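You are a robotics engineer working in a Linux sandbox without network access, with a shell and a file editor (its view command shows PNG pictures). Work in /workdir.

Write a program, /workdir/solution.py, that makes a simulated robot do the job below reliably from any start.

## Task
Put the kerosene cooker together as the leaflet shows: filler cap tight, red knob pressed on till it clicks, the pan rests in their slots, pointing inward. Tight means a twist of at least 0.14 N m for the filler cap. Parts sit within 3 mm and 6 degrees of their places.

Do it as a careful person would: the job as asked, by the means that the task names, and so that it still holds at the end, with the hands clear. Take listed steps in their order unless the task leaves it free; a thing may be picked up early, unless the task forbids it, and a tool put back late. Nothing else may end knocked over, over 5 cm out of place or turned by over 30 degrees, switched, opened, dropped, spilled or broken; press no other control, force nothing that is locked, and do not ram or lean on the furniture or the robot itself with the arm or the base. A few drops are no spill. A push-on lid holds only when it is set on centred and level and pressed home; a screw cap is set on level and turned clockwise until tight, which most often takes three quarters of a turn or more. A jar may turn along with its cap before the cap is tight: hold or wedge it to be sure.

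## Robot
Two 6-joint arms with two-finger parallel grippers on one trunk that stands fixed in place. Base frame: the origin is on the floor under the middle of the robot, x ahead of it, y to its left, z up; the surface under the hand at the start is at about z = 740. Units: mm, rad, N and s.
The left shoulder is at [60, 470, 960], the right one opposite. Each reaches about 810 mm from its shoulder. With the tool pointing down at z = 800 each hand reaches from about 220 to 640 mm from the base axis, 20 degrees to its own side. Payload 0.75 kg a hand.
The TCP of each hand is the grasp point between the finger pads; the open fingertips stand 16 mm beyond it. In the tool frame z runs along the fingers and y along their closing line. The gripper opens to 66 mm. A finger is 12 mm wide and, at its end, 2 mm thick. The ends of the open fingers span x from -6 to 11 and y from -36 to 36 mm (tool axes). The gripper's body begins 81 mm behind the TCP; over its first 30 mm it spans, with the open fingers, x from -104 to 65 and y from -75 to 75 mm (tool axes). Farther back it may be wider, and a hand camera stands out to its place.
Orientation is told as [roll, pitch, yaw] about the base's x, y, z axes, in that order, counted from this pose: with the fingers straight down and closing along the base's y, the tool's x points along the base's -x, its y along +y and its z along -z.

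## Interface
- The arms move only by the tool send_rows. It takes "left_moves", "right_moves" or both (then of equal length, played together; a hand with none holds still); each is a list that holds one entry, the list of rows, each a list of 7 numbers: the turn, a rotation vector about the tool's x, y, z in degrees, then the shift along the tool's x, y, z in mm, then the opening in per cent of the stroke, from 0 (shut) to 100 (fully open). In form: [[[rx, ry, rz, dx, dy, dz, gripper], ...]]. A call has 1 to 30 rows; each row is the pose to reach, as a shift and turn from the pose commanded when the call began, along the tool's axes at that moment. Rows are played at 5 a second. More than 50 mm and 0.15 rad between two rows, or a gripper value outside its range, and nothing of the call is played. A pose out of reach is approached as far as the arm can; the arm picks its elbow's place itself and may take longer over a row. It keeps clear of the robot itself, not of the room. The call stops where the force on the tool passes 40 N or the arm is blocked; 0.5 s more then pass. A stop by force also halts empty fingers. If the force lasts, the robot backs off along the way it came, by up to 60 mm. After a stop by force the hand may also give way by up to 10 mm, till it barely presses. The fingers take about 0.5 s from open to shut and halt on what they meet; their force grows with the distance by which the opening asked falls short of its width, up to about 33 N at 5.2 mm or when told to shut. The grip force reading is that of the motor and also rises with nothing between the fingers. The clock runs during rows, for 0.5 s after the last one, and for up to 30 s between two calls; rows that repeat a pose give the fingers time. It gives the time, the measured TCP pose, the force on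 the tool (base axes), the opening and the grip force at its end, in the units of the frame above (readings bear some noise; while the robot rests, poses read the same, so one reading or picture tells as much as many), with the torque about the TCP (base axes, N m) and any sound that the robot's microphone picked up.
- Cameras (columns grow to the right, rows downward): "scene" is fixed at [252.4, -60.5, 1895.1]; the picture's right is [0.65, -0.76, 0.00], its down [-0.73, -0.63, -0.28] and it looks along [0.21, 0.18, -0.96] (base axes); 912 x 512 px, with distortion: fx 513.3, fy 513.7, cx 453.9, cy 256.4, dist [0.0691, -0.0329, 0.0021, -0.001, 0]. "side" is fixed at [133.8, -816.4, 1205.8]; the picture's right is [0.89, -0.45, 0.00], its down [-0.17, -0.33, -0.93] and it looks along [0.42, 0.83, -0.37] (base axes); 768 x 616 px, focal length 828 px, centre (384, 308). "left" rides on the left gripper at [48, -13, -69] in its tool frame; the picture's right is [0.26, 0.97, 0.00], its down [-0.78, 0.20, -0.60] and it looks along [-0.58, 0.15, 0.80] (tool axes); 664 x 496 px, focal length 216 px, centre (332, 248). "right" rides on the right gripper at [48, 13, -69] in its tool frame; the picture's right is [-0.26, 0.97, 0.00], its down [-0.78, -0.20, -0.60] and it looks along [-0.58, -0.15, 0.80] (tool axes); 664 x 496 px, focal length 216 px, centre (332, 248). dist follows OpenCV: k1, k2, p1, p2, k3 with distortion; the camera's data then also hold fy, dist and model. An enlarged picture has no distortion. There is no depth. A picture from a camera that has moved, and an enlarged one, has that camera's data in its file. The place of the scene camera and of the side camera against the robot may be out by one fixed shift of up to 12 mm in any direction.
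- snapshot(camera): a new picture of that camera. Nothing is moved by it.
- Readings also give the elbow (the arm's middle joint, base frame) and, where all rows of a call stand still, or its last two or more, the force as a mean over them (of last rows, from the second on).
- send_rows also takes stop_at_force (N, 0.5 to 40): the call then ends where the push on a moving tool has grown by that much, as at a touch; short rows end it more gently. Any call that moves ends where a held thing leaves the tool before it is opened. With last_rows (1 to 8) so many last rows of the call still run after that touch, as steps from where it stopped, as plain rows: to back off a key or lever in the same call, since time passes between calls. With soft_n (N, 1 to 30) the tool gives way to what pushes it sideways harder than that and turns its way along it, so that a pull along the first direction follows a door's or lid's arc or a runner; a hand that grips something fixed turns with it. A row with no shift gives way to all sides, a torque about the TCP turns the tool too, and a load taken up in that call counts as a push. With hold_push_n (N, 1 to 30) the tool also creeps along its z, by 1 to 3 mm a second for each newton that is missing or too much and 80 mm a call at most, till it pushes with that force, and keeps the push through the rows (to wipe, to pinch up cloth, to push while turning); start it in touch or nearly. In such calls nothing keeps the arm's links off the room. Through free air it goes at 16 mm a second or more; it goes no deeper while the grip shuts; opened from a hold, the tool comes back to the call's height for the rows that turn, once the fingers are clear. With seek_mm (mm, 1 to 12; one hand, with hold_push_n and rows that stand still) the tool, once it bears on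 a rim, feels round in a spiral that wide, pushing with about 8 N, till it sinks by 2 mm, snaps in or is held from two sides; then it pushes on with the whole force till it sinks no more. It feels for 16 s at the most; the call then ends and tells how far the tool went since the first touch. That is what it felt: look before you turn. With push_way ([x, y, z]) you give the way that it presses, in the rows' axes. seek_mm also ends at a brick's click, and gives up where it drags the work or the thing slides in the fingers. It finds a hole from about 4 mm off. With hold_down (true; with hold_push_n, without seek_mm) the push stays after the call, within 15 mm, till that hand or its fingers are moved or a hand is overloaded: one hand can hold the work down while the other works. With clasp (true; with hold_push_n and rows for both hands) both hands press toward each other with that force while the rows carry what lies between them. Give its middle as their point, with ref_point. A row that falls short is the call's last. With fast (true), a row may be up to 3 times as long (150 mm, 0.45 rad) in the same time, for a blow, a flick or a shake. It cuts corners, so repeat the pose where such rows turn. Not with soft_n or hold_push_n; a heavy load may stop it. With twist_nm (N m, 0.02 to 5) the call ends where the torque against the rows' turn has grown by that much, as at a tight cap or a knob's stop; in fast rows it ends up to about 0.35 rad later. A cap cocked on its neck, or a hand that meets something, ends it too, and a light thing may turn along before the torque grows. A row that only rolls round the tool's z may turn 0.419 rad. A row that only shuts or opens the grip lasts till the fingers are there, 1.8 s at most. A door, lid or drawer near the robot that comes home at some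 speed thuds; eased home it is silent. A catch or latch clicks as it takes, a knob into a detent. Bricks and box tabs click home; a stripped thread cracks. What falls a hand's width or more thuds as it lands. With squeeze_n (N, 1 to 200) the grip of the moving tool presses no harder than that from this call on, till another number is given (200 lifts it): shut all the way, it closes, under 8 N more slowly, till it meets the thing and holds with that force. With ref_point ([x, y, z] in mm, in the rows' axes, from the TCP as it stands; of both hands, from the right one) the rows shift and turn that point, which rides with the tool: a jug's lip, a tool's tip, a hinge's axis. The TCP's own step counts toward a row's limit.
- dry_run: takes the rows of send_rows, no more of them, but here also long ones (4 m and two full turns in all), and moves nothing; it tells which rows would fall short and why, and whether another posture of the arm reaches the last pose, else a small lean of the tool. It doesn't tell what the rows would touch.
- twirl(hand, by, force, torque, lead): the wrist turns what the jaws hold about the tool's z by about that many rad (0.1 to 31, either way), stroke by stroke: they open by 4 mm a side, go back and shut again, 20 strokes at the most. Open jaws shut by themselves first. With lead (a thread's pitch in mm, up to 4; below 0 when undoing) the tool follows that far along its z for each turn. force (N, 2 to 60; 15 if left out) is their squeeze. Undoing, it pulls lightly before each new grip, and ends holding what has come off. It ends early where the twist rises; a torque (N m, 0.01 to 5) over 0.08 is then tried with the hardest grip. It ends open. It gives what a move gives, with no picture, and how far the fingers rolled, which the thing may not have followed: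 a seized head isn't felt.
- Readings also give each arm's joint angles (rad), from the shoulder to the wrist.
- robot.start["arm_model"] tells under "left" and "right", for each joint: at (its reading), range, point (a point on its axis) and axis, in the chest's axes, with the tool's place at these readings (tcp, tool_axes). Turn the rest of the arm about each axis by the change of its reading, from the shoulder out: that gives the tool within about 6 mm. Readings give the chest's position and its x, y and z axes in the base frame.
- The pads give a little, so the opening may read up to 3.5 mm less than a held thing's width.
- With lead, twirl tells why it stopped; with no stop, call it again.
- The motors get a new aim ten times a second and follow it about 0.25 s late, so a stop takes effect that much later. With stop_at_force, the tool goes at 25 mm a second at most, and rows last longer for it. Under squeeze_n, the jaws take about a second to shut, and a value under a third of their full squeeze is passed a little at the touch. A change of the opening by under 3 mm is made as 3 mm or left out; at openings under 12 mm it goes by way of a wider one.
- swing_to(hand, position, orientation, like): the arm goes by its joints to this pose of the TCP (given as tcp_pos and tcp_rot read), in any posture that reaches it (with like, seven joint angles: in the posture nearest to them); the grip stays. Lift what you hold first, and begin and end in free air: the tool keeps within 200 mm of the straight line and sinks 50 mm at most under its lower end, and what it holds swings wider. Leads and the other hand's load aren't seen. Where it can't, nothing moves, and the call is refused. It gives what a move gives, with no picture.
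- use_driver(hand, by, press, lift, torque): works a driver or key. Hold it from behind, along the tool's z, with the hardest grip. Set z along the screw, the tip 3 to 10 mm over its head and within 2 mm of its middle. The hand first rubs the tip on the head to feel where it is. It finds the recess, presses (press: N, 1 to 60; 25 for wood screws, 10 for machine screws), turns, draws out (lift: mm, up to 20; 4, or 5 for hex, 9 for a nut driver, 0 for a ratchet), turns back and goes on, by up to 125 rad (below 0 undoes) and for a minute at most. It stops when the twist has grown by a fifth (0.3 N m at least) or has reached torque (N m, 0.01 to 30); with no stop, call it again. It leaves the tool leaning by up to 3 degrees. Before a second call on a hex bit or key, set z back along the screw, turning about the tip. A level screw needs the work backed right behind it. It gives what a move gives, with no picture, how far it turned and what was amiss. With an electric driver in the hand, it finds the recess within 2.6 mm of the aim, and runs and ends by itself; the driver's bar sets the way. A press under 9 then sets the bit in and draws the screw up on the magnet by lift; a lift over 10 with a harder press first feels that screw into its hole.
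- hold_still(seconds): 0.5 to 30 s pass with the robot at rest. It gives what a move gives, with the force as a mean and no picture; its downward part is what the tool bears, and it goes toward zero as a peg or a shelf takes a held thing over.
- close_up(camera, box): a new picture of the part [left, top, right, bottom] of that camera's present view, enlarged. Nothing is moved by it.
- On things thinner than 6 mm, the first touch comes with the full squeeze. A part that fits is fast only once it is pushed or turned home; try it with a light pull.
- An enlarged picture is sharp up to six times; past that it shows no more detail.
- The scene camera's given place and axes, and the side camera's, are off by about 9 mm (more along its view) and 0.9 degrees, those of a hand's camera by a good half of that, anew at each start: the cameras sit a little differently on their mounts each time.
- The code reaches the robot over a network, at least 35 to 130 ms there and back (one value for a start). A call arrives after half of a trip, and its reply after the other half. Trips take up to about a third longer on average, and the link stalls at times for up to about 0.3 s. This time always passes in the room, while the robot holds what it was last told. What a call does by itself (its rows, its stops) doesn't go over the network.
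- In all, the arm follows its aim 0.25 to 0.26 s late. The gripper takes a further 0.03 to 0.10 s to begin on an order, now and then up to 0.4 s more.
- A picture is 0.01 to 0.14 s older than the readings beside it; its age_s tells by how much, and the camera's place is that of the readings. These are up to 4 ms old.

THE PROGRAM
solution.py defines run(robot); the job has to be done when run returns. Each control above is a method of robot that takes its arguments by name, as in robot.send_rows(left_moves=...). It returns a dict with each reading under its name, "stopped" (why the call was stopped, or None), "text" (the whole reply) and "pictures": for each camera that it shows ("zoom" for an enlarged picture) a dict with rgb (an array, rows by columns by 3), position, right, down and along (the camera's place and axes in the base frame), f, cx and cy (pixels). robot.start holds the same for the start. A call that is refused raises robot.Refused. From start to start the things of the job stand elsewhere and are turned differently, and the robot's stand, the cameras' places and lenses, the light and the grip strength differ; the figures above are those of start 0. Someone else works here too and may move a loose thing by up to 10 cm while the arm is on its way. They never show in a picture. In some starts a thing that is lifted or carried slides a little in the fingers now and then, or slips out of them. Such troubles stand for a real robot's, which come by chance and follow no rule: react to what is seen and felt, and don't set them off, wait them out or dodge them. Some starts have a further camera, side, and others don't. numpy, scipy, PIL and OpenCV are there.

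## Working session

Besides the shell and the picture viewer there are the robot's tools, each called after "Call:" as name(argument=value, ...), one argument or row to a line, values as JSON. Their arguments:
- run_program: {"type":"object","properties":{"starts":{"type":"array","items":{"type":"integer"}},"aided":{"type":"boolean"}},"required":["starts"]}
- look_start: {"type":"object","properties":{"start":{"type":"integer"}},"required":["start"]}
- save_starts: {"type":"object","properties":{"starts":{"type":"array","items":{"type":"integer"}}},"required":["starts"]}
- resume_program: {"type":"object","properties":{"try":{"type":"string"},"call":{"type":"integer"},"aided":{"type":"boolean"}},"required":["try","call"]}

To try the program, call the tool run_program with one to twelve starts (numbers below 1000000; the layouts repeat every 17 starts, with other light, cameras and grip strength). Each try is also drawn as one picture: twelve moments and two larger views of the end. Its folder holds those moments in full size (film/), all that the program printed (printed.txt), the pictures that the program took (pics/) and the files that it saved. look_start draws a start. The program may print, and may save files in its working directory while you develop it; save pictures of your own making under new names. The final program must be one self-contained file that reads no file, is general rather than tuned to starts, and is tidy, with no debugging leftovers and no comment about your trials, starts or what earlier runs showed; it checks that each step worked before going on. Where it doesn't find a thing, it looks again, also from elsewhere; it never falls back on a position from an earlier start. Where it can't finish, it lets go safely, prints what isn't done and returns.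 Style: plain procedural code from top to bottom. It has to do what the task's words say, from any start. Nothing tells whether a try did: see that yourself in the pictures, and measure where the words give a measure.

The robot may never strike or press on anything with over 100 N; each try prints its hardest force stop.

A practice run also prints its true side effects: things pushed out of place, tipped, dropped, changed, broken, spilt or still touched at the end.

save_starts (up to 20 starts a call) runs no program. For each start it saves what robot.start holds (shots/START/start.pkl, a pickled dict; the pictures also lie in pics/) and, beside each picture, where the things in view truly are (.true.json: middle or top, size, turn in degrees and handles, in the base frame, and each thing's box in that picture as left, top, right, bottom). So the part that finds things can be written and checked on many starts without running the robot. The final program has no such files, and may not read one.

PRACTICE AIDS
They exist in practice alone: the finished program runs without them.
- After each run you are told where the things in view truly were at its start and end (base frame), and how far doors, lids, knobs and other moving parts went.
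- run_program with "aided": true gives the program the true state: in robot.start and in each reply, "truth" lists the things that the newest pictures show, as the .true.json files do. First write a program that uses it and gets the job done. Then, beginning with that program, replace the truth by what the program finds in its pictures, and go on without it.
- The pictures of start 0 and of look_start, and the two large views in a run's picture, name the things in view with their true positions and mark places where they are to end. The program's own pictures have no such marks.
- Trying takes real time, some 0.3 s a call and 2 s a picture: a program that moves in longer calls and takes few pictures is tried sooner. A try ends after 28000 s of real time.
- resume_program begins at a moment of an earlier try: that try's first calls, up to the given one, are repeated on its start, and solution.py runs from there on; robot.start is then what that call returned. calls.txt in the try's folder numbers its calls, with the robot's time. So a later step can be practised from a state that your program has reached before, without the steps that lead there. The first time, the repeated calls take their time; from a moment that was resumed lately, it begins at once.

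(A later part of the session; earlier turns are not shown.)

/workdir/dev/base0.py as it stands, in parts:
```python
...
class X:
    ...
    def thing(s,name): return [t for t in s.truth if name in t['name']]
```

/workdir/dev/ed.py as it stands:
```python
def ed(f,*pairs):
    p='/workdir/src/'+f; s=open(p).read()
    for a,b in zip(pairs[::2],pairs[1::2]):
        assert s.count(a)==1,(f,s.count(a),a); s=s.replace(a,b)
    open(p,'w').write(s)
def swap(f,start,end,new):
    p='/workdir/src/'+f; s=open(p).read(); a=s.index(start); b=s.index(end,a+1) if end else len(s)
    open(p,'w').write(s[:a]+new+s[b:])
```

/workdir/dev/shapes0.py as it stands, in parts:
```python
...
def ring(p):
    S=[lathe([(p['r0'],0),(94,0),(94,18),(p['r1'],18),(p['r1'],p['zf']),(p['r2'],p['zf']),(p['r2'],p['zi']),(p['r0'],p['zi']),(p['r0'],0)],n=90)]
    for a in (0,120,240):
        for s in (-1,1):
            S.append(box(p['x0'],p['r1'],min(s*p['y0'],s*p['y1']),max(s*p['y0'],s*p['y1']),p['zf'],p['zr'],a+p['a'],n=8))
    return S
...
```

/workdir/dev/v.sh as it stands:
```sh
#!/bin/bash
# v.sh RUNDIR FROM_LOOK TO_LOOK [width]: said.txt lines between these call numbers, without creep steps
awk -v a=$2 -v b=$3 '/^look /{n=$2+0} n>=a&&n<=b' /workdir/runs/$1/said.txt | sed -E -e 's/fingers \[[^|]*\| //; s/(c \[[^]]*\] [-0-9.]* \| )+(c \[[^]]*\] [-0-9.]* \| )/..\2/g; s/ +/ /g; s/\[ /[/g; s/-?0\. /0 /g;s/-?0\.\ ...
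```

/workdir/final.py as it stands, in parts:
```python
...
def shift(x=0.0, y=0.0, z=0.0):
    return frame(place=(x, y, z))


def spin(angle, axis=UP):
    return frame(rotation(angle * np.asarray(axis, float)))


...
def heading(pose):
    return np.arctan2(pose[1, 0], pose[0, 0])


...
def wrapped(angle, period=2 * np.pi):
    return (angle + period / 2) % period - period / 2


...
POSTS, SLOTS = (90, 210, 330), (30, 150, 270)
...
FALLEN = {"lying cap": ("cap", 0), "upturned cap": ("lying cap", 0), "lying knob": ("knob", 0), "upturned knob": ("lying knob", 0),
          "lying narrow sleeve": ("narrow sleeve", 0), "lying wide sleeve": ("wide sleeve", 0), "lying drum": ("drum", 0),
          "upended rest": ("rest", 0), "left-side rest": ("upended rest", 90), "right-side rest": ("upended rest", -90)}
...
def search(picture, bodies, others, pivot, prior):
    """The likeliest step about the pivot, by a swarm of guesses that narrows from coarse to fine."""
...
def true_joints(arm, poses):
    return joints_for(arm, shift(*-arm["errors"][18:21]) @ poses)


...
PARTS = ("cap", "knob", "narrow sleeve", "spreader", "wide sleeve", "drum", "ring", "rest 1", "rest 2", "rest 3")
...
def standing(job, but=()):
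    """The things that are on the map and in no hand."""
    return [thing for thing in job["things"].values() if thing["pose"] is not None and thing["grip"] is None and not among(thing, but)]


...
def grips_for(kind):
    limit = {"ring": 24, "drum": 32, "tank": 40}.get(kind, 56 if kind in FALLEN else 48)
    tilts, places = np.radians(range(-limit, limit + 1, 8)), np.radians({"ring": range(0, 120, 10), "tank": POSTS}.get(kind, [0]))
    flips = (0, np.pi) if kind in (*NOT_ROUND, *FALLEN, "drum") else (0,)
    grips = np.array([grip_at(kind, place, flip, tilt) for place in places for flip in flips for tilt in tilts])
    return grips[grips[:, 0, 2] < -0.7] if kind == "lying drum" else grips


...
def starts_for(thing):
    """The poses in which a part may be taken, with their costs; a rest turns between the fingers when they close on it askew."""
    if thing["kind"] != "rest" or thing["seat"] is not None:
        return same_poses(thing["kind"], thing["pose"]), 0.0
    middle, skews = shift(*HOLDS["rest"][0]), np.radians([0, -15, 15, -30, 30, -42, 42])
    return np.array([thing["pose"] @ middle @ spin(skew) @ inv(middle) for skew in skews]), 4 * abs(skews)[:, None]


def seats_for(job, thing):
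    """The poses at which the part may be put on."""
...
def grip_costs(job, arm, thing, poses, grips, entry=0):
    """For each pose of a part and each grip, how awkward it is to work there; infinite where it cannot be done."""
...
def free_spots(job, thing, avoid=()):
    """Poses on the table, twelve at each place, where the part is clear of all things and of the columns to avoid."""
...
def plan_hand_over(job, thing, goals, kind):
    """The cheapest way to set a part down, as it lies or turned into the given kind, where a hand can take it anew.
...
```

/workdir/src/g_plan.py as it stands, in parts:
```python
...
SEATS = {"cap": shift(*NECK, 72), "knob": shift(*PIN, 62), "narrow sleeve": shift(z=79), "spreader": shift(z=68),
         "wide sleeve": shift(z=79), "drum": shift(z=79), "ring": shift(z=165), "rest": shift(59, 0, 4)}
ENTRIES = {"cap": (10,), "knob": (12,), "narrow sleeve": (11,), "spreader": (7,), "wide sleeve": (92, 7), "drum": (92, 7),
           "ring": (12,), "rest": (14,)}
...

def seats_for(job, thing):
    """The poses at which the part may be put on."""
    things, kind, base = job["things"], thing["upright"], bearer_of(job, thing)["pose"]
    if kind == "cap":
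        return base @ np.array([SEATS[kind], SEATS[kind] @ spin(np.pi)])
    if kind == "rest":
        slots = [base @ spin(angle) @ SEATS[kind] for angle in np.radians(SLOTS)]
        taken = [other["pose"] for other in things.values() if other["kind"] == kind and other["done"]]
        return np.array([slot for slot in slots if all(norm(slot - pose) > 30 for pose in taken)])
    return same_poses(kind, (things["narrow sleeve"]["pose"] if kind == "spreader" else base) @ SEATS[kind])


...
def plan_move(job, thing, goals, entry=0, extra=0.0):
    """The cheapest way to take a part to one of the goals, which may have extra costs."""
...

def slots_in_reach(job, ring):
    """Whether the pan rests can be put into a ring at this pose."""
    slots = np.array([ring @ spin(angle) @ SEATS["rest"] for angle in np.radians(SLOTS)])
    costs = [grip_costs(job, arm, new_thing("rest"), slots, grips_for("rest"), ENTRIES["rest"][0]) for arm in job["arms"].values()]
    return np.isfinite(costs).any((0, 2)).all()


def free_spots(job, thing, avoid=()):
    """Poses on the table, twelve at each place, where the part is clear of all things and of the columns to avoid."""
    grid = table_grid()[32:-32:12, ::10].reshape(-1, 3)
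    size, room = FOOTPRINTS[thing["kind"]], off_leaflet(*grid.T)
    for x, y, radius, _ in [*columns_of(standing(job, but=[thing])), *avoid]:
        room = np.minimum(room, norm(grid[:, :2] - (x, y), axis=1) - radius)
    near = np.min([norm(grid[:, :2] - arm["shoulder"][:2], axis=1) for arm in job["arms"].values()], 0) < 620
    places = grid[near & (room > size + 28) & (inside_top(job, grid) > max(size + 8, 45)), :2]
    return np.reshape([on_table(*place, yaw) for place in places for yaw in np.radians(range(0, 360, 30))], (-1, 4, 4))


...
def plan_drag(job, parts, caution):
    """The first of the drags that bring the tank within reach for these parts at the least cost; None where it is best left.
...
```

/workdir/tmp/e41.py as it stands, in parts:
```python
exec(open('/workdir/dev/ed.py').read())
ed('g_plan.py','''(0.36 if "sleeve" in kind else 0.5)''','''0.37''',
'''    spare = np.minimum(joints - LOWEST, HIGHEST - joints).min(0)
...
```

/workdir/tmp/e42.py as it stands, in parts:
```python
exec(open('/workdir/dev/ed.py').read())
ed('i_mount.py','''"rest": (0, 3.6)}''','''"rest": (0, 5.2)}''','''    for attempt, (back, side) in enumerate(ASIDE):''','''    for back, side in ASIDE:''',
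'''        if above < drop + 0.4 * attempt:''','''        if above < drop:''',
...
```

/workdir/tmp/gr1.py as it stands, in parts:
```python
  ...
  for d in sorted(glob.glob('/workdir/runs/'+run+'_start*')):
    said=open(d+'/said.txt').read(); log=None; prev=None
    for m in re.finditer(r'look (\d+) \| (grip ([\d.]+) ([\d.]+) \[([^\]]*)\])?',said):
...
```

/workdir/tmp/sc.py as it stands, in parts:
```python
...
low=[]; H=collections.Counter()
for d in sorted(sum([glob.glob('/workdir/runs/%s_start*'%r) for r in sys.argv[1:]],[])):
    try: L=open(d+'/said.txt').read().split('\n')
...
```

```bash
cd /workdir; cat src/a_head.py src/d_arm.py
```

```text
"""Assemble the kerosene cooker: filler cap, knob, sleeves, spreader, drum, top ring and pan rests.

Every thing is known by its shape. Fitting those shapes to the scene camera's picture gives a map of the
table; fitting them to a hand camera's picture tells where that hand truly is and how it holds a part.
Lengths are in mm, angles in rad unless a name says degrees, poses are 4 x 4 matrices.
"""
from heapq import heappop, heappush

import cv2
import numpy as np
from numpy.linalg import inv, norm
from scipy.ndimage import gaussian_filter1d
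from scipy.spatial import ConvexHull
from scipy.spatial.transform import Rotation

TABLE = 740.0
UP = np.array([0.0, 0.0, 1.0])
HANDS = ("left", "right")
RANDOM = np.random.default_rng(0)


# ---------------------------------------------------------------- poses

def rotation(vector):
    return Rotation.from_rotvec(vector).as_matrix()


def frame(turn=np.eye(3), place=(0, 0, 0)):
    pose = np.eye(4)
    pose[:3, :3], pose[:3, 3] = turn, place
    return pose


def shift(x=0.0, y=0.0, z=0.0):
    return frame(place=(x, y, z))


def spin(angle, axis=UP):
    return frame(rotation(angle * np.asarray(axis, float)))


def pose_of(step):
    """The pose, or stack of poses, for steps of six numbers: rotation vector, then shift."""
    step = np.asarray(step, float)
    pose = np.zeros(step.shape[:-1] + (4, 4))
    pose[..., :3, :3], pose[..., :3, 3], pose[..., 3, 3] = rotation(step[..., :3]), step[..., 3:], 1
    return pose


def step_of(pose):
    return np.r_[Rotation.from_matrix(pose[:3, :3]).as_rotvec(), pose[:3, 3]]


def moved(pose, points):
    return np.asarray(points, float) @ pose[:3, :3].T + pose[:3, 3]


def carry_of(pose):
    """The matrix that tells a step along this pose's axes as a step along the axes that the pose is told in."""
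    carry = np.kron(np.eye(2), pose[:3, :3])
    carry[3:, :3] = np.cross(pose[:3, 3], pose[:3, :3].T).T
    return carry


def unit(vectors):
    return vectors / (norm(vectors, axis=-1, keepdims=True) + 1e-12)


def heading(pose):
    return np.arctan2(pose[1, 0], pose[0, 0])


def lean(pose):
    return np.arccos(np.clip(pose[2, 2], -1, 1))


def wrapped(angle, period=2 * np.pi):
    return (angle + period / 2) % period - period / 2


def on_table(x, y, yaw=0.0):
    return shift(x, y, TABLE) @ spin(yaw)


def spread(degrees, mm):
    """A covariance for steps, from the standard deviations of turn and shift (one or three each)."""
    return np.diag(np.r_[np.radians(degrees) * np.ones(3), np.asarray(mm) * np.ones(3)] ** 2 + 1e-10)


# ---------------------------------------------------------------- arms
# Joints: waist, shoulder, elbow, forearm roll, wrist pitch, wrist roll; all zero is the arm stretched along x.

AXES = np.eye(3)[[2, 1, 1, 0, 1, 0]]
FLANGE = spin(np.pi / 2, (0, 1, 0))
LOWEST, HIGHEST = np.array([-2.4, -2.6, 0.47, -1.4, 0.27, -2.85]), np.array([2.4, -0.17, 2.55, 1.4, 2.1, 2.85])
BOUNDS = LOWEST - 0.15, HIGHEST + (0.08, 0.08, 0.08, 0.08, 0.08, 0.15)
SLACK = np.array([0.006, 0.011, 0.005, 0, 0, 0.005])
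STIFFNESS = np.array([60, 120, 100, 40, 40, 10]) * 1000.0
FIXED_ERRORS = np.r_[0.015, 0.03, 0.04, 0.03, 0.04, 0.04, 0.02, 0.04, 0.04, [0.01] * 3, [1.5] * 3, 0.004, 0.004, 0.015, 15, 15, 3]
LOCAL_ERRORS = np.r_[[0.006] * 3, [1.5] * 3]


class Trouble(Exception):
    """A step did not go as planned."""


def new_arm(start, hand):
    model = start["arm_model"][hand]
    shoulder, elbow, wrist = np.array(model["point"])[[1, 3, 5]]
    arm = {"hand": hand, "shoulder": shoulder + start["chest position"],
           "links": norm([elbow - shoulder, wrist - elbow, model["tcp"] - wrist], axis=1),
           "opening": 66.0, "sag": np.zeros(6), "holds": None,
           "errors": np.zeros(27), "doubt": np.diag(np.r_[FIXED_ERRORS, LOCAL_ERRORS] ** 2), "looked from": np.zeros(6)}
    take_reading(arm, start)
    arm["aim"] = arm["read"]
    arm["mount"], arm["fitted"] = inv(picture_of(start["pictures"][hand])["pose"]) @ arm["read"], 0.5
    return arm


def take_reading(arm, reply):
    hand = arm["hand"]
    turn = Rotation.from_euler("xyz", reply[hand + "_tcp_rot"]).as_matrix() @ np.diag([-1, 1, -1])
    arm["read"], arm["width"] = frame(turn, reply[hand + "_tcp_pos"]), reply[hand + "_grip_width"]
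    arm["joints"], arm["push"] = joints_for(arm, arm["read"]), reply[hand + "_wrist_force"][2]


def chain(arm, joints):
    """The frames of the six joints, and last the tool's pose."""
    frames, pose = [], shift(*arm["shoulder"])
    for turn, length in zip(rotation(AXES * np.reshape(joints, (6, 1))), (0, 0, *arm["links"][:2], 0, 0)):
        pose = pose @ frame(turn, (length, 0, 0))
        frames.append(pose)
    return np.array(frames + [pose @ shift(arm["links"][2]) @ FLANGE])


def joints_for(arm, poses):
    """The joints for a pose or a stack of poses; out of reach the elbow comes out straight."""
    upper, fore, hand = arm["links"]
    x, y, z = np.moveaxis(poses[..., :3, 3] - hand * poses[..., :3, 2] - arm["shoulder"], -1, 0)
    span = np.sqrt(x * x + y * y + z * z)
    elbow = np.arccos(np.clip((span ** 2 - upper ** 2 - fore ** 2) / (2 * upper * fore), -1, 1))
    waist = np.arctan2(y, x)
    shoulder = -np.arcsin(z / span) - np.arctan2(fore * np.sin(elbow), upper + fore * np.cos(elbow))
    forearm = Rotation.from_euler("ZY", np.stack([waist, shoulder + elbow], -1).reshape(-1, 2)).as_matrix()
    rest = forearm.reshape(poses[..., :3, :3].shape).swapaxes(-1, -2) @ poses[..., :3, :3] @ FLANGE[:3, :3].T
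    return np.stack([waist, shoulder, elbow, np.arctan2(rest[..., 1, 0], -rest[..., 2, 0]),
                     np.arccos(np.clip(rest[..., 0, 0], -1, 1)), np.arctan2(rest[..., 0, 1], rest[..., 0, 2])], -1)


def true_joints(arm, poses):
    return joints_for(arm, shift(*-arm["errors"][18:21]) @ poses)


def joint_steps(frames, place):
    """How each joint turns the tool and moves this place on it, along the base's axes."""
    axes = np.einsum("ijk,ik->ij", frames[:6, :3, :3], AXES)
    return np.c_[axes, np.cross(axes, place - frames[:6, :3, 3])].T


def error_basis(arm, joints):
    """How the arm's unknown errors move the tool, as a step along the tool's axes.

    They are the joints' zeros, their give under gravity, the tool's mount, the map's place, and a local remainder.
    """
    frames = chain(arm, joints)
    tool = frames[6]
    by_joint, levers = joint_steps(frames, tool[:3, 3]), joint_steps(frames, moved(tool, (0, 0, -130)))[5] / 400
    by_map = np.eye(6)
    by_map[3:, :3] = np.cross(np.eye(3), tool[:3, 3] - (450, 0, TABLE)).T
    to_tool = np.kron(np.eye(2), tool[:3, :3].T)
    return np.c_[to_tool @ np.c_[by_joint, (by_joint * levers)[:, [1, 2, 4]]], np.eye(6), to_tool @ by_map, to_tool]


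def kept_errors(arm, joints):
    """The share of each error that carries over from the last look to these joints."""
    apart = norm((joints - arm["looked from"]) * (1, 1, 1, 1, 1, 0.5))
    return np.r_[np.ones(21), np.full(6, np.exp(-apart))]


def error_at(arm, joints):
    return pose_of(error_basis(arm, joints) @ (arm["errors"] * kept_errors(arm, joints)))


def tool_pose(arm):
    """Where the tool truly is."""
    return arm["read"] @ error_at(arm, arm["joints"])


def reading_for(arm, pose):
    """The joints as they read when the tool truly is at this pose."""
    joints = true_joints(arm, pose)
    for _ in range(3):
        joints = joints_for(arm, pose @ inv(error_at(arm, np.clip(joints, *BOUNDS))))
    return joints


def send(job, arm, aims, **options):
    """Play these aims, with the arm's opening; gives why the robot stopped, or None."""
    hand = arm["hand"]
    for first in range(0, len(aims), 30):
        steps = [step_of(inv(arm["aim"]) @ aim) for aim in aims[first:first + 30]]
        rows = [[*np.degrees(step[:3]), *step[3:], arm["opening"] / 0.66] for step in steps]
        reply = job["robot"].send_rows(**{hand + "_moves": [np.clip(rows, -1e4, [1e4] * 6 + [100]).tolist()]}, **options)
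        take_reading(arm, reply)
        job["heard"] += str(reply.get("heard"))
        stopped = reply["stopped"] or next((key for key in reply if "out of reach" in key), None)
        arm["aim"] = arm["read"] if stopped else aims[first + len(steps) - 1]
        if stopped:
            return stopped
    return None


def between(first, last, mm, angle=0.1):
    """Poses on the straight way from the first to the last, at most so far apart; the first is left out."""
    step = step_of(inv(first) @ last)
    count = int(max(norm(step[3:]) / mm, norm(step[:3]) / angle)) + 1
    return list(first @ pose_of(np.outer(np.arange(1, count + 1) / count, step)))


def drive(job, arm, course, **options):
    """Take the arm through these joint readings, leading each joint by its sag and by its friction's slack."""
    aims, before, far = [arm["aim"]], arm["joints"], norm(course[-1] - arm["joints"]) > 0.2
    for joints in course:
        reach = norm(chain(arm, joints)[4, :2, 3] - arm["shoulder"][:2])
        lead = arm["sag"] + np.clip((joints - before) / 0.002, -1, 1) * SLACK
        lead += np.array([0, -0.012, -0.006, 0, 0, 0]) * max(reach - 350, 0) / 220
        aims += between(aims[-1], chain(arm, np.clip(joints + lead, *BOUNDS))[6], 45, 0.14)
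        before = joints
    stopped = send(job, arm, aims[1:], **options)
    if stopped:
        raise Trouble(f"the {arm['hand']} arm stopped: {stopped}")
    arm["sag"] = np.clip(arm["sag"] + (0.8 if far else 0.35) * (before - arm["joints"]), -0.1, 0.1)


def glide(job, arm, goal, mm=20, **options):
    """Move the tool straight to a true pose."""
    drive(job, arm, [reading_for(arm, pose) for pose in between(tool_pose(arm), goal, mm)], **options)


def miss_of(arm, goal, point):
    """How far a point that rides with the tool is from where the goal puts it (base axes), and the angle that is left."""
    pose = tool_pose(arm)
    return moved(goal, point) - moved(pose, point), norm(step_of(inv(pose) @ goal)[:3])


def settle(job, arm, goal, mm=1.5, point=(0, 0, 0), tries=8):
    """Move to a true pose in free air, and correct till the point is that near sideways."""
    joints = reading_for(arm, goal)
    if abs(joints - np.clip(joints, *BOUNDS)).max() > 0.03:
        raise Trouble(f"the {arm['hand']} hand cannot reach its place")
    for attempt in range(tries):
        miss, angle = miss_of(arm, goal, point)
        if norm(miss * (1, 1, 0.5)) < mm * (1 + attempt / tries) and angle < 0.012 * (1 + mm):
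            break
        if miss[2] < 0 and arm["push"] > 14:
            raise Trouble(f"the {arm['hand']} hand meets something on its way down")
        glide(job, arm, goal)


def creep(job, arm, goal, point, mm):
    """Sink to a true pose in short steps that keep the point within so many mm of its line; ends early where it is held up."""
    heights, forces, sag = [], [], arm["sag"]
    while True:
        miss, _ = miss_of(arm, goal, point)
        heights.append(-miss[2])
        forces.append(arm["push"])
        say("c", miss, forces[-1])  # DEBUG
        if heights[-1] < 0.7:
            return
        patience = 4 if min(forces[-2:]) > np.median(forces) + 3.5 else 9
        if len(heights) > patience and max(heights[-patience - 1:]) - heights[-1] < 1.2:
            arm["sag"] = sag
            return
        step = 2.0 if norm(miss[:2]) < mm else 0.9
        drive(job, arm, [reading_for(arm, shift(z=heights[-1] - step) @ goal)])


def press(job, arm, goal, point, force):
    """Bend the joints one step further toward a downward push of this force at a point, and keep it on the goal's line."""
    frames = chain(arm, arm["joints"])
    down = (arm["push"] - force) * joint_steps(frames, moved(frames[6], point))[5] / STIFFNESS
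    aside = reading_for(arm, shift(*miss_of(arm, goal, point)[0][:2]) @ tool_pose(arm)) - arm["joints"]
    send(job, arm, between(arm["aim"], chain(arm, joints_for(arm, arm["aim"]) + 0.55 * down + 0.4 * aside)[6], 3))


def set_opening(job, arm, mm, **options):
    arm["opening"] = float(np.clip(mm, 0, 66))
    return send(job, arm, [arm["aim"]], **options)
```

```bash
cd /workdir; cat > tmp/p108.py <<'E'
exec(open('/workdir/dev/lab.py').read())
S=pickle.load(open('runs/042_start108/states.pkl','rb'))
job=S[891]; t=job['things']['rest 3']
print(job['caution'],t['pose'][:3,3],np.degrees(heading(t['pose'])), job['things']['ring']['pose'][:3,3])
goals=seats_for(job,t); print(goals[:,:3,3],[np.degrees(heading(g)) for g in goals])
grips=grips_for('rest'); st,sk=starts_for(t)
for arm in job['arms'].values():
    print(arm['hand'])
    print((grip_costs(job,arm,t,st,grips)+sk).min(0))
    print(grip_costs(job,arm,t,goals,grips,14).min(0))
p=plan_hand_over(job,t,goals,'rest'); print(p['cost'],p['goal'][:3,3],np.degrees(heading(p['goal'])),np.degrees(heading(p['start'])),p['grip'])
arm=job['arms']['left']
print(grip_costs(job,arm,t,p['goal'][None],grips))
for k in (857,891,919,951): print(np.degrees(heading(S[k]['things']['rest 3']['pose'])),S[k]['things']['rest 3']['pose'][:3,3])
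E
python3 tmp/p108.py
```

```text
3 [480.75 389.21 740.  ] -29.80974000344542 [300.29   0.39 905.  ]
[[347.42  35.88 909.  ]] [np.float64(36.98342534929437)]
left
[5.16 3.92 2.49 1.05 0.72 0.41 0.11 0.39 0.68 1.23 2.53 4.68 5.94 5.85 4.76 3.73 3.34 2.01 1.71 1.41 1.68 0.94 1.2  2.48 3.85 5.22]
[inf inf inf inf inf inf inf inf inf inf inf inf inf inf inf inf inf inf inf inf inf inf inf inf inf inf]
right
[inf inf inf inf inf inf inf inf inf inf inf inf inf inf inf inf inf inf inf inf inf inf inf inf inf inf]
[3.05 2.74 2.41 2.81  inf  inf  inf  inf  inf  inf  inf  inf  inf  inf  inf  inf  inf  inf  inf  inf  inf  inf 2.86 2.59 2.87 3.12]
inf [ 280. -522.  740.] 59.99999999999999 -71.80974000344543 [[-0.67  0.    0.74 -0.64]
 [ 0.    1.    0.    0.  ]
 [-0.74  0.   -0.67 31.07]
 [ 0.    0.    0.    1.  ]]
[[inf inf inf inf inf inf inf inf inf inf inf inf inf inf inf inf inf inf inf inf inf inf inf inf inf inf]]
-30.363997533606295 [482.2 389.9 740. ]
-29.80974000344542 [480.75 389.21 740.  ]
-29.209285286913747 [481.77 390.   740.  ]
-29.83529488510604 [481.14 389.62 740.  ]
```

```bash
cd /workdir; cat >> tmp/p108.py <<'E'
spots=free_spots(job,t)
L,R=job['arms']['left'],job['arms']['right']
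cl=grip_costs(job,L,t,spots,grips); cr=grip_costs(job,R,t,spots,grips)
lv=grip_costs(job,R,t,goals,grips,14).min(0)
P=spots[::12,:2,3]
for i,p in enumerate(P):
    if abs(p[1])<130: print(p,'L',np.isfinite(cl[12*i:12*i+12]).sum(),'R',np.isfinite(cr[12*i:12*i+12]).sum(),'Rgoal',np.isfinite(cr[12*i:12*i+12]+lv).sum(),'both',(np.isfinite(cl[12*i:12*i+12]).any(1)&np.isfinite(cr[12*i:12*i+12]+lv).any(1)).sum())
print(job['things']['tank']['pose'][:3,3],np.degrees(heading(job['things']['tank']['pose'])))
tools=goals[0]@grips
print(np.round(true_joints(L,shift(z=26)@tools),2))
E
python3 tmp/p108.py | tail -70; cat src/e_map.py | head -80
```

```text
3 [480.75 389.21 740.  ] -29.80974000344542 [300.29   0.39 905.  ]
[[347.42  35.88 909.  ]] [np.float64(36.98342534929437)]
left
[5.16 3.92 2.49 1.05 0.72 0.41 0.11 0.39 0.68 1.23 2.53 4.68 5.94 5.85 4.76 3.73 3.34 2.01 1.71 1.41 1.68 0.94 1.2  2.48 3.85 5.22]
[inf inf inf inf inf inf inf inf inf inf inf inf inf inf inf inf inf inf inf inf inf inf inf inf inf inf]
right
[inf inf inf inf inf inf inf inf inf inf inf inf inf inf inf inf inf inf inf inf inf inf inf inf inf inf]
[3.05 2.74 2.41 2.81  inf  inf  inf  inf  inf  inf  inf  inf  inf  inf  inf  inf  inf  inf  inf  inf  inf  inf 2.86 2.59 2.87 3.12]
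inf [ 280. -522.  740.] 59.99999999999999 -71.80974000344543 [[-0.67  0.    0.74 -0.64]
 [ 0.    1.    0.    0.  ]
 [-0.74  0.   -0.67 31.07]
 [ 0.    0.    0.    1.  ]]
[[inf inf inf inf inf inf inf inf inf inf inf inf inf inf inf inf inf inf inf inf inf inf inf inf inf inf]]
-30.363997533606295 [482.2 389.9 740. ]
-29.80974000344542 [480.75 389.21 740.  ]
-29.209285286913747 [481.77 390.   740.  ]
-29.83529488510604 [481.14 389.62 740.  ]
[480. -90.] L 0 R 59 Rgoal 19 both 0
[520. -90.] L 0 R 44 Rgoal 19 both 0
[480. -42.] L 0 R 18 Rgoal 8 both 0
[480. 102.] L 84 R 0 Rgoal 0 both 0
[520. 102.] L 52 R 0 Rgoal 0 both 0
[299.05   0.51 740.  ] 7.01748697531606
[[-1.2  -0.48  0.48  0.82  1.77 -1.76]
 [-1.17 -0.51  0.48  0.69  1.75 -1.74]
 [-1.12 -0.54  0.48  0.55  1.73 -1.71]
 [-1.08 -0.57  0.49  0.42  1.71 -1.68]
 [-1.03 -0.59  0.49  0.28  1.7  -1.64]
 [-0.98 -0.6   0.49  0.14  1.69 -1.61]
 [-0.92 -0.6   0.49  0.    1.68 -1.57]
 [-0.87 -0.6   0.49 -0.14  1.68 -1.53]
 [-0.82 -0.59  0.49 -0.28  1.69 -1.49]
 [-0.77 -0.57  0.49 -0.42  1.7  -1.46]
 [-0.72 -0.54  0.49 -0.55  1.72 -1.43]
 [-0.68 -0.51  0.49 -0.69  1.74 -1.4 ]
 [-0.65 -0.48  0.49 -0.82  1.77 -1.37]
 [-0.65 -0.48  0.49 -0.82  1.77  1.76]
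 [-0.69 -0.52  0.49 -0.69  1.74  1.74]
 [-0.73 -0.55  0.49 -0.55  1.72  1.71]
 [-0.78 -0.57  0.49 -0.42  1.7   1.67]
 [-0.83 -0.59  0.49 -0.28  1.69  1.64]
 [-0.88 -0.6   0.49 -0.14  1.68  1.6 ]
 [-0.93 -0.6   0.49  0.    1.68  1.56]
 [-0.99 -0.6   0.49  0.14  1.69  1.53]
 [-1.04 -0.59  0.49  0.28  1.7   1.49]
 [-1.09 -0.57  0.49  0.42  1.71  1.46]
 [-1.13 -0.54  0.48  0.55  1.73  1.42]
 [-1.17 -0.51  0.48  0.69  1.75  1.4 ]
 [-1.21 -0.47  0.48  0.82  1.77  1.37]]
# ---------------------------------------------------------------- the map
# A thing has a name, a kind and a pose; while it is in doubt how it lies, it may be any of a list of kinds.
# A mounted one has a seat on the tank, a held one a grip in the tool.

PARTS = ("cap", "knob", "narrow sleeve", "spreader", "wide sleeve", "drum", "ring", "rest 1", "rest 2", "rest 3")
FOOTPRINTS = {**{kind: norm(shape["corners"][:, :2], axis=1).max() for kind, shape in SHAPES.items()}, "tank": 117}
OBLONG = ("rest", *[kind for kind in FALLEN if "upturned" not in kind])
NOT_ROUND = ("tank", "ring", *OBLONG)
ALL_TURNS = np.radians(np.arange(-180, 180, 4))


def new_thing(name):
    kind = name.rstrip(" 123")
    return {"name": name, "upright": kind, "kind": kind, "may be": [kind], "in doubt": kind == "rest",
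            "pose": None, "seat": None, "grip": None, "done": False, "toll": 3.0 if name == "ring" else 1.2, "patience": 32}


def suspect(thing):
    """Allow that a part has fallen over."""
    thing["may be"], thing["in doubt"] = [kind for kind in SHAPES if kind.endswith(thing["upright"])], True


def among(thing, things):
    return any(thing is other for other in things)


def standing(job, but=()):
    """The things that are on the map and in no hand."""
    return [thing for thing in job["things"].values() if thing["pose"] is not None and thing["grip"] is None and not among(thing, but)]


def with_mounted(job, thing):
    """A thing and what it bears: the tank all that is mounted, the ring its rests."""
    return [thing] + [other for other in job["things"].values()
                      if other["seat"] is not None and (thing["kind"] == "tank" or bearer_of(job, other) is thing)]


def bearer_of(job, thing):
    return job["things"]["ring" if thing["upright"] == "rest" else "tank"]


def model_of(job, thing):
    """The bodies of a thing and of what is mounted on it, in its own frame."""
    return [(SHAPES[other["kind"]], np.eye(4) if other is thing else other["seat"]) for other in with_mounted(job, thing)]


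def bodies_of(things, view):
    return [(SHAPES[thing["kind"]], view @ thing["pose"]) for thing in things]


def put(job, thing, pose):
    """Enter a thing's pose in the map; what it bears goes with it."""
    tank, change = job["things"]["tank"], None if thing["pose"] is None else pose @ inv(thing["pose"])
    for other in with_mounted(job, thing):
        other["pose"] = pose if other is thing else pose @ other["seat"] if thing is tank else change @ other["pose"]
        if other["seat"] is not None:
            other["seat"] = inv(tank["pose"]) @ other["pose"]


def table_grid():
    return np.stack(np.meshgrid(np.arange(200, 860, 4.0), np.arange(-650, 650, 4.0), TABLE), -1)[:, :, 0]


def enlarged_picture(job, camera, view=None):
    """The table as a camera sees it, three times as large, put together from close-ups of equal brightness."""
    whole = job["robot"].snapshot(camera=camera)["pictures"][camera]
    size, plain = np.array(whole["rgb"].shape[1::-1]), picture_of(whole)
    view = inv(plain["pose"]) if view is None else view
    spots = pixels(plain, moved(view, table_grid()[::4, ::4].reshape(-1, 3)))
    canvas = np.zeros((*(3 * size[::-1]), 3), np.float32)
    for cell in np.ndindex(3, 3):
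        left, top, right, bottom = box = [int(value) for edge in (0.01, 0.35) for value in (0.32 * np.array(cell) + edge) * size]
        if ((spots > box[:2]) & (spots < box[2:])).all(1).sum() > 40:
            tile = job["robot"].close_up(camera=camera, box=box)["pictures"]["zoom"]
            gain = np.percentile(whole["rgb"][top:bottom, left:right], 70) / np.percentile(tile["rgb"], 70)
            scale = 3 * plain["f"] / tile["f"]
            offset = 3 * plain["centre"] - 0.5 - scale * (np.array([tile["cx"], tile["cy"]]) - 0.5)
            cv2.warpAffine(np.float32(gain * tile["rgb"]), np.c_[np.eye(2) * scale, offset], canvas.shape[1::-1], canvas,
                           cv2.INTER_LINEAR, cv2.BORDER_TRANSPARENT)
    picture = picture_of(dict(whole, rgb=canvas, f=3 * plain["f"], cx=3 * whole["cx"], cy=3 * whole["cy"]))
```

```bash
cd /workdir; dev/v.sh 042_start114 190 250 330 | cut -c1-330; echo; dev/v.sh 042_start118 305 352 330 | cut -c1-330
```

```text
look 198 | knob 9 0.87 187 [0 0 -0.1 0 0.1 0.1] | tank 2 0.59 3437 [-0.1 -0.1 0 0 -0.5 0 ] | miss [-0.2 1.2 0.8] 0.9 | stroke 14 0 33.0 | stroke 15 0 32.6 | 
look 208 | knob 9 0.86 200 [0 0.1 0.3 0.5 -0.7 0.3] | tank 2 0.60 3447 [0.1 0 0.2 -0.6 0 -0.5] | miss [0.1 -0.1 0.8] 1.3 | stroke 16 0 29.3 | STOP 215 stopped in row 11 (right hand): the held thing left the tool; the commanded pose is now the measured one | stroke 17 0 0.0 | 
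TROUBLE 215 the cap left the fingers | 
CHECKPOINT 215 | 
tank 0.73 | 
CHECKPOINT 228 | 
drag total 0.1 0 | 
==== mount cap right 2.8 tilt 0 | 
look 232 | tank 10 0.75 4702 [-0.4 -0.1 -0.3 -0.7 0.2 0.6] | cap 1 0.71 306 [0 0 0 0.3 0.6 0.2] | 
look 235 | tank 10 0.71 4528 [-0.3 0 0.1 -0.2 0 0 ] | cap 1 0.72 374 [0 0 0 0 0.1 0.5] | miss [-1.3 0.8 0.3] 0.5 | 
look 238 | tank 10 0.72 3886 [0 0.1 -0.1 0.2 0.3 -0.6] | cap 1 0.75 377 [0 0 0 -0.3 -0.1 1. ] | miss [-0.5 1.6 -1. ] 0.3 | 
look 240 | tank 10 0.70 3823 [-0.1 0 0 0.1 -0.3 -0.6] | cap 1 0.74 378 [0 0 0 0.2 -0.1 0.4] | miss [0.3 0.9 0.6] 0.0 | width 32.8 | STOP 242 stopped in row 6 (right hand): the torque grew by the amount asked; the commanded pose is now the measured one | stroke 0 1 32.6 | STOP 246 stopped in row 3 (right hand): the torque grew by
look 250 | knob 9 0.84 317 [0.1 -0.1 -0.1 -0.1 -0.4 0 ] | tank 1 0.69 3473 [0.1 0 0.1 -0.4 1. -0.5] | measure 0.72 373 [-0.1 0.2 0 -0.1 0.7 -0.7] | 
SEATED cap 1 [-0.1 0.2 0 -0.1 0.7 -0.7] | 
CHECKPOINT 250 | 
drag total -0.2 0 | 
==== mount knob right 2.9 tilt 16 | 

look 308 | knob 9 0.65 414 [0 -0.1 -0.1 -0.1 0 0.1] | tank 2 0.54 3577 [0 0.1 -1.6 1.3 3.2 0 ] | miss [1.1 -2.2 0.3] 2.0 | 
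look 310 | knob 9 0.64 506 [0 -0.1 0.2 0.8 -0.5 -0.4] | tank 2 0.55 3629 [0 0.1 2.7 -4.2 -2. 0.2] | miss [-3.5 2.5 -0.5] 3.0 | 
look 312 | knob 9 0.66 397 [-0.1 -0.1 -0.2 0 0.2 0.2] | tank 2 0.56 3733 [0 0.1 -0.3 0.7 0.5 0.1] | miss [1.4 -0.3 -0.5] 0.3 | stroke 14 0 32.6 | stroke 15 0 32.6 | 
look 323 | knob 9 0.66 411 [0 -0.1 0.1 -0.4 -0.3 -0.2] | tank 2 0.57 3649 [0 0.1 -1.3 1.3 1.7 0.1] | miss [0.9 -0.9 -0.3] 1.3 | stroke 16 0 25.2 | 
TROUBLE 326 the cap left the fingers | 
CHECKPOINT 326 | 
tank 0.67 | 
CHECKPOINT 337 | 
drag total -0.5 0 | 
==== mount cap right 3.0 tilt 0 | 
look 341 | tank 10 0.75 3723 [0 0 0.1 -1.1 -1. 0 ] | cap 1 0.64 276 [0 0 0 0.2 1. -0.2] | 
look 343 | tank 10 0.72 3688 [0 0 0 -0.2 0 0.1] | cap 1 0.64 342 [0 0 0 0.2 0.1 -0.1] | miss [-0.6 0.4 -2.5] 0.2 | 
look 345 | tank 10 0.63 3136 [0 -0.1 -0.1 0.1 -0.4 0.1] | cap 1 0.63 384 [0 0 0 -0.2 -0.1 0.4] | miss [0 0.8 -1.1] 0.3 | width 32.9 | STOP 347 stopped in row 3 (right hand): the torque grew by the amount asked; the commanded pose is now the measured one | stroke 0 1 32.9 | STOP 351 stopped in row 4 (right hand): the torque grew 
```

```bash
cd /workdir; cp -r src src_042; python3 - <<'E'
exec(open('/workdir/dev/ed.py').read())
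swap('g_plan.py','def slots_in_reach','def free_spots','''def rests_in_reach(job, ring):
    """Whether every pan rest can be taken to every slot of a ring at this pose, if need be from hand to hand."""
    job = dict(job, things={**job["things"], "ring": dict(job["things"]["ring"], pose=ring)})
    rests = [dict(thing, kind="rest") if thing["kind"] in FALLEN else thing for thing in standing(job) if thing["upright"] == "rest"]
    return all(np.isfinite(plan_move(job, rest, slot, ENTRIES["rest"][0])["cost"]) or np.isfinite(plan_hand_over(job, rest, slot, "rest")["cost"])
               for rest in rests for slot in slots_of(ring)[:, None])


''')
E
grep -n "def rests_in_reach" -A12 src/g_plan.py; cat dev/ed.py
```

```text
286:def rests_in_reach(job, ring):
287-    """Whether every pan rest can be taken to every slot of a ring at this pose, if need be from hand to hand."""
288-    job = dict(job, things={**job["things"], "ring": dict(job["things"]["ring"], pose=ring)})
289-    rests = [dict(thing, kind="rest") if thing["kind"] in FALLEN else thing for thing in standing(job) if thing["upright"] == "rest"]
290-    return all(np.isfinite(plan_move(job, rest, slot, ENTRIES["rest"][0])["cost"]) or np.isfinite(plan_hand_over(job, rest, slot, "rest")["cost"])
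291-               for rest in rests for slot in slots_of(ring)[:, None])
292-
293-
294-def free_spots(job, thing, avoid=()):
295-    """Poses on the table, twelve at each place, where the part is clear of all things and of the columns to avoid."""
296-    grid = table_grid()[32:-32:12, ::10].reshape(-1, 3)
297-    size, room = FOOTPRINTS[thing["kind"]], off_leaflet(*grid.T)
298-    for x, y, radius, _ in [*columns_of(standing(job, but=[thing])), *avoid]:
def ed(f,*pairs):
    p='/workdir/src/'+f; s=open(p).read()
    for a,b in zip(pairs[::2],pairs[1::2]):
        assert s.count(a)==1,(f,s.count(a),a); s=s.replace(a,b)
    open(p,'w').write(s)
def swap(f,start,end,new):
    p='/workdir/src/'+f; s=open(p).read(); a=s.index(start); b=s.index(end,a+1) if end else len(s)
    open(p,'w').write(s[:a]+new+s[b:])
```

```bash
cd /workdir; python3 - <<'E'
exec(open('/workdir/dev/ed.py').read())
ed('g_plan.py','''    rests = [dict(thing, kind="rest") if thing["kind"] in FALLEN else thing for thing in standing(job) if thing["upright"] == "rest"]
    return all(np.isfinite(plan_move(job, rest, slot, ENTRIES["rest"][0])["cost"]) or np.isfinite(plan_hand_over(job, rest, slot, "rest")["cost"])
               for rest in rests for slot in slots_of(ring)[:, None])
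''','''    return all(np.isfinite(plan_move(job, rest, slot, ENTRIES["rest"][0])["cost"])
               or np.isfinite(plan_hand_over(job, rest, slot, "rest")["cost"])
               for rest in standing(job) if rest["kind"] == "rest" for slot in slots_of(ring)[:, None])
''',
'''        slots = [base @ spin(angle) @ SEATS[kind] for angle in np.radians(SLOTS)]
''','',
'''        return np.array([slot for slot in slots if all(''','''        return np.array([slot for slot in slots_of(base) if all(''',
'''def seats_for(job, thing):''','''def slots_of(ring):
    return np.array([ring @ spin(angle) @ SEATS["rest"] for angle in np.radians(SLOTS)])


def seats_for(job, thing):''')
ed('i_mount.py','slots_in_reach','rests_in_reach')
E
cat > tmp/rr.py <<'E'
exec(open('/workdir/dev/lab.py').read())
import re
for d in sorted(sum([glob.glob('runs/%s_start*'%r) for r in sys.argv[1:]],[])):
    S=pickle.load(open(d+'/states.pkl','rb')); txt=open(d+'/said.txt').read()
    m=re.search(r'CHECKPOINT (\d+)[^C]*?==== mount ring',txt.replace('CHECKPOINT','\0').replace('C','c').replace('\0','CHECKPOINT'))
    if not m: continue
    job=S[int(m.group(1))]; job.setdefault('drags',0); ring=job['things']['ring']; g=seats_for(job,ring)[0]
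    t0=time.time(); ok=rests_in_reach(job,g); out=''
    if not ok:
        for c in range(job['caution']+1,4):
            job['caution']=c
            drag=plan_drag(job,[job['things'][n] for n in PARTS[6:]],c)
            if drag: out+=' c%d drag->%s'%(c,drag['passed'][-1][:2,3].round()); break
            r=rests_in_reach(job,g); out+=' c%d %s'%(c,r)
            if r: break
    print(d[5:],job['things']['tank']['pose'][:2,3].round(),ok,'%.1fs'%(time.time()-t0),out,[job['things'][n]['pose'][:2,3].round().tolist() for n in PARTS[7:] if job['things'][n]['pose'] is not None] if not ok else '',flush=True)
E
python3 tmp/rr.py 040 041 042
```

```text
040_start83 [346.  51.] True 2.7s  
040_start85 [356.  64.] True 0.3s  
040_start86 [388.  33.] True 0.3s  
040_start87 [423.  97.] True 0.5s  
040_start88 [364.  -5.] True 0.5s  
040_start89 [344.  40.] True 0.6s  
040_start90 [380.  51.] True 2.9s  
040_start91 [359.  38.] True 0.4s  
040_start92 [361.  55.] True 0.3s  
040_start93 [349.  66.] True 0.2s  
040_start94 [344.  20.] True 4.2s  
040_start95 [349.  45.] True 0.5s  
041_start100 [357.  46.] True 0.5s  
041_start101 [377.  32.] True 2.4s  
041_start102 [368.  72.] True 0.5s  
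041_start103 [358.  24.] True 0.5s  
041_start104 [434.  95.] True 0.4s  
041_start105 [377.  38.] True 0.5s  
041_start106 [365.  33.] True 0.6s  
041_start107 [399. 112.] True 0.3s  
041_start96 [362.  76.] False 10.3s  c1 True [[293.0, 246.0], [377.0, 271.0], [596.0, -14.0]]
041_start97 [357.  35.] True 0.6s  
041_start98 [376.  71.] True 6.3s  
041_start99 [316.  28.] True 0.5s  
042_start108 [300.   1.] True 4.6s  
042_start109 [383.  41.] True 0.4s  
042_start110 [336.  19.] True 0.4s  
042_start111 [331. -15.] False 21.0s  c1 drag->[311.  -6.] [[268.0, 282.0], [478.0, -521.0], [269.0, 163.0]]
042_start112 [406.  97.] True 0.3s  
042_start113 [370.  60.] False 14.2s  c1 True [[335.0, 233.0], [420.0, 256.0], [633.0, -34.0]]
042_start114 [383.  63.] True 4.2s  
042_start115 [348.  47.] True 7.3s  
042_start116 [337.  32.] True 8.8s  
042_start117 [373.  56.] True 0.4s  
042_start118 [378.  37.] True 0.3s  
042_start119 [347.  98.] True 0.5s  
```

```bash
cd /workdir; cat > tmp/p108b.py <<'E'
exec(open('/workdir/dev/lab.py').read())
S=pickle.load(open('runs/042_start108/states.pkl','rb')); print(list(S))
for n in (495,568,618):
    job=S[n]; ring=job['things']['ring']; g=seats_for(job,ring)[0]
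    print(n,job['caution'],job['things']['tank']['pose'][:3,3],np.degrees(heading(job['things']['tank']['pose'])),[a['errors'][18:21] for a in job['arms'].values()])
    job=dict(job, things={**job["things"], "ring": dict(job["things"]["ring"], pose=g)})
    for name in PARTS[7:]:
        rest=job['things'][name]
        for slot in slots_of(g)[:,None]:
            p=plan_move(job,rest,slot,14); s='direct'
            if np.isinf(p['cost']): p=plan_hand_over(job,rest,slot,'rest'); s='over'
            print(' ',name,rest['pose'][:2,3],round(np.degrees(heading(slot[0]))),s,round(p['cost'],1),p.get('arm',{}).get('hand'),p['goal'][:2,3] if 'goal' in p else '')
E
python3 tmp/p108b.py; grep -a "==== \|CHECKPOINT" runs/042_start108/said.txt | sed -n 14,40p | cut -c1-150
```

```text
[0, 33, 53, 192, 247, 296, 334, 379, 429, 452, 473, 495, 568, 618, 650, 679, 724, 767, 821, 827, 857, 891, 919, 951, 984, 1020, 1055, 1091, 1125, 1158, 1194, 1226, 1262, 1296, 1328, 1362, 1393, 1428, 1463, 1501, 1537, 1573, 1606, 1639, 1674, 1707, 1745, 1778, 1813]
495 0 [335.35 -95.1  740.  ] 64.98890717491115 [array([-30.47,   4.13,   2.21]), array([-34.6 , -10.  ,   2.71])]
  rest 1 [384.27 110.45] 95 over inf left [ 280. -527.]
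  rest 1 [384.27 110.45] -145 over inf left [ 280. -527.]
  rest 1 [384.27 110.45] -25 over inf left [ 280. -527.]
  rest 2 [318.27 411.81] 95 direct 3.3 left [330.22 -36.33]
  rest 2 [318.27 411.81] -145 over 5.7 left [280. 102.]
  rest 2 [318.27 411.81] -25 over 6.0 left [280. 102.]
  rest 3 [277.44 192.37] 95 direct 3.5 left [330.22 -36.33]
  rest 3 [277.44 192.37] -145 over 6.0 left [280. 102.]
  rest 3 [277.44 192.37] -25 over 6.6 left [280. 102.]
568 0 [299.85   1.34 740.  ] 7.627457104431007 [array([-35.75,   7.18,   2.1 ]), array([-34.6 , -10.  ,   2.71])]
  rest 1 [479.9  487.13] 38 over inf left [ 280. -527.]
  rest 1 [479.9  487.13] 158 over inf left [ 280. -527.]
  rest 1 [479.9  487.13] -82 over inf left [ 280. -527.]
  rest 2 [318.27 411.81] 38 direct 2.7 left [346.57  37.36]
  rest 2 [318.27 411.81] 158 direct 1.4 left [245.29  23.8 ]
  rest 2 [318.27 411.81] -82 direct 6.4 left [307.68 -57.14]
  rest 3 [277.44 192.37] 38 direct 3.3 left [346.57  37.36]
  rest 3 [277.44 192.37] 158 direct 2.0 left [245.29  23.8 ]
  rest 3 [277.44 192.37] -82 over 4.6 left [520. 294.]
618 0 [299.05   0.51 740.  ] 7.017483177864917 [array([-36.12,   7.25,   1.56]), array([-34.6 , -10.  ,   2.71])]
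  rest 1 [479.9  487.13] 37 over inf left [ 280. -527.]
  rest 1 [479.9  487.13] 157 over inf left [ 280. -527.]
  rest 1 [479.9  487.13] -83 over inf left [ 280. -527.]
  rest 2 [318.27 411.81] 37 direct 7.2 left [346.16  36.03]
  rest 2 [318.27 411.81] 157 direct 1.4 left [244.73  23.55]
  rest 2 [318.27 411.81] -83 direct 6.4 left [306.26 -58.05]
  rest 3 [277.44 192.37] 37 direct 6.7 left [346.16  36.03]
  rest 3 [277.44 192.37] 157 direct 2.0 left [244.73  23.55]
  rest 3 [277.44 192.37] -83 over 4.6 left [520. 294.]
CHECKPOINT 379 | 
==== mount drum right 2.0 tilt 0 | 
CHECKPOINT 429 | 
==== drag right (-9+69j) [336.3 -85.4] | 
CHECKPOINT 452 | 
==== move rest 1 rest left [480. 486.] 0.7 lean 0 tilt 0 | 
CHECKPOINT 473 | 
CHECKPOINT 495 | 
==== move rest 1 left-side rest left [480. 486.] 0.6 lean 0 tilt 0 | 
==== drag left (41+155j) [330.5  13.3] | 
CHECKPOINT 568 | 
==== mount ring left 1.2 tilt 0 | 
CHECKPOINT 618 | 
==== move rest 1 left-side rest left [400. 294.] 2.1 lean 0 tilt 0 | 
CHECKPOINT 650 | 
==== move rest 1 left-side rest left [400. 481.] 5.8 lean 90 tilt 40 | 
CHECKPOINT 679 | 
==== move rest 1 upended rest left [464.5 219.2] 5.4 lean 90 tilt 40 | 
CHECKPOINT 724 | 
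==== mount rest 1 left 1.3 tilt 0 | 
CHECKPOINT 767 | 
==== mount rest 2 left 6.5 tilt 24 | 
CHECKPOINT 821 | 
CHECKPOINT 827 | 
CHECKPOINT 827 | 
==== move rest 3 rest left [480. 390.] 0.9 lean 0 tilt 0 | 
CHECKPOINT 857 | 
```

```bash
cd /workdir; cat > tmp/p108c.py <<'E'
exec(open('/workdir/dev/lab.py').read())
S=pickle.load(open('runs/042_start108/states.pkl','rb'))
grips=grips_for('rest')
for n in (568,618,724,767,821,891):
    job=S[n]; ring=job['things']['ring']; g=seats_for(job,ring)[0] if n==568 else ring['pose']; L=job['arms']['left']
    job=dict(job, things={**job["things"], "ring": dict(job["things"]["ring"], pose=g)})
    s=slots_of(g); i=np.argmin(abs(wrapped(np.array([heading(p) for p in s])-0.65)))
    print(n,job['caution'],s[i][:3,3],L['errors'][18:21]); print(grip_costs(job,L,job['things']['rest 3'],s[i][None],grips,14)[0][:13]); print(true_joints(L,shift(z=32)@s[i]@grips)[:13,2].round(3))
E
python3 tmp/p108c.py
```

```text
568 0 [346.57  37.36 909.  ] [-35.75   7.18   2.1 ]
[ inf  inf  inf  inf  inf 2.92 2.54 2.86 3.18 3.48 3.78 4.05 4.31]
[0.5  0.51 0.51 0.51 0.52 0.52 0.53 0.53 0.54 0.54 0.55 0.55 0.55]
618 0 [346.8   35.73 909.  ] [-36.12   7.25   1.56]
[inf inf inf inf inf inf inf inf inf inf inf inf inf]
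[0.49 0.49 0.5  0.5  0.5  0.5  0.5  0.51 0.51 0.51 0.51 0.52 0.52]
724 0 [346.8   35.73 909.  ] [-36.98   8.65   1.23]
[inf inf inf inf inf inf inf inf inf inf inf inf inf]
[0.47 0.47 0.47 0.47 0.48 0.48 0.48 0.48 0.49 0.49 0.49 0.49 0.5 ]
767 0 [346.2   35.56 909.  ] [-38.01   9.37   0.91]
[inf inf inf inf inf inf inf inf inf inf inf inf inf]
[0.45 0.45 0.46 0.46 0.46 0.46 0.47 0.47 0.47 0.48 0.48 0.48 0.49]
821 0 [347.42  35.88 909.  ] [-37.81   9.15   0.77]
[inf inf inf inf inf inf inf inf inf inf inf inf inf]
[0.46 0.46 0.46 0.46 0.46 0.46 0.46 0.46 0.47 0.47 0.47 0.47 0.47]
891 3 [347.42  35.88 909.  ] [-37.4    9.69   0.85]
[inf inf inf inf inf inf inf inf inf inf inf inf inf]
[0.46 0.46 0.46 0.46 0.46 0.46 0.46 0.46 0.46 0.47 0.47 0.47 0.47]
```

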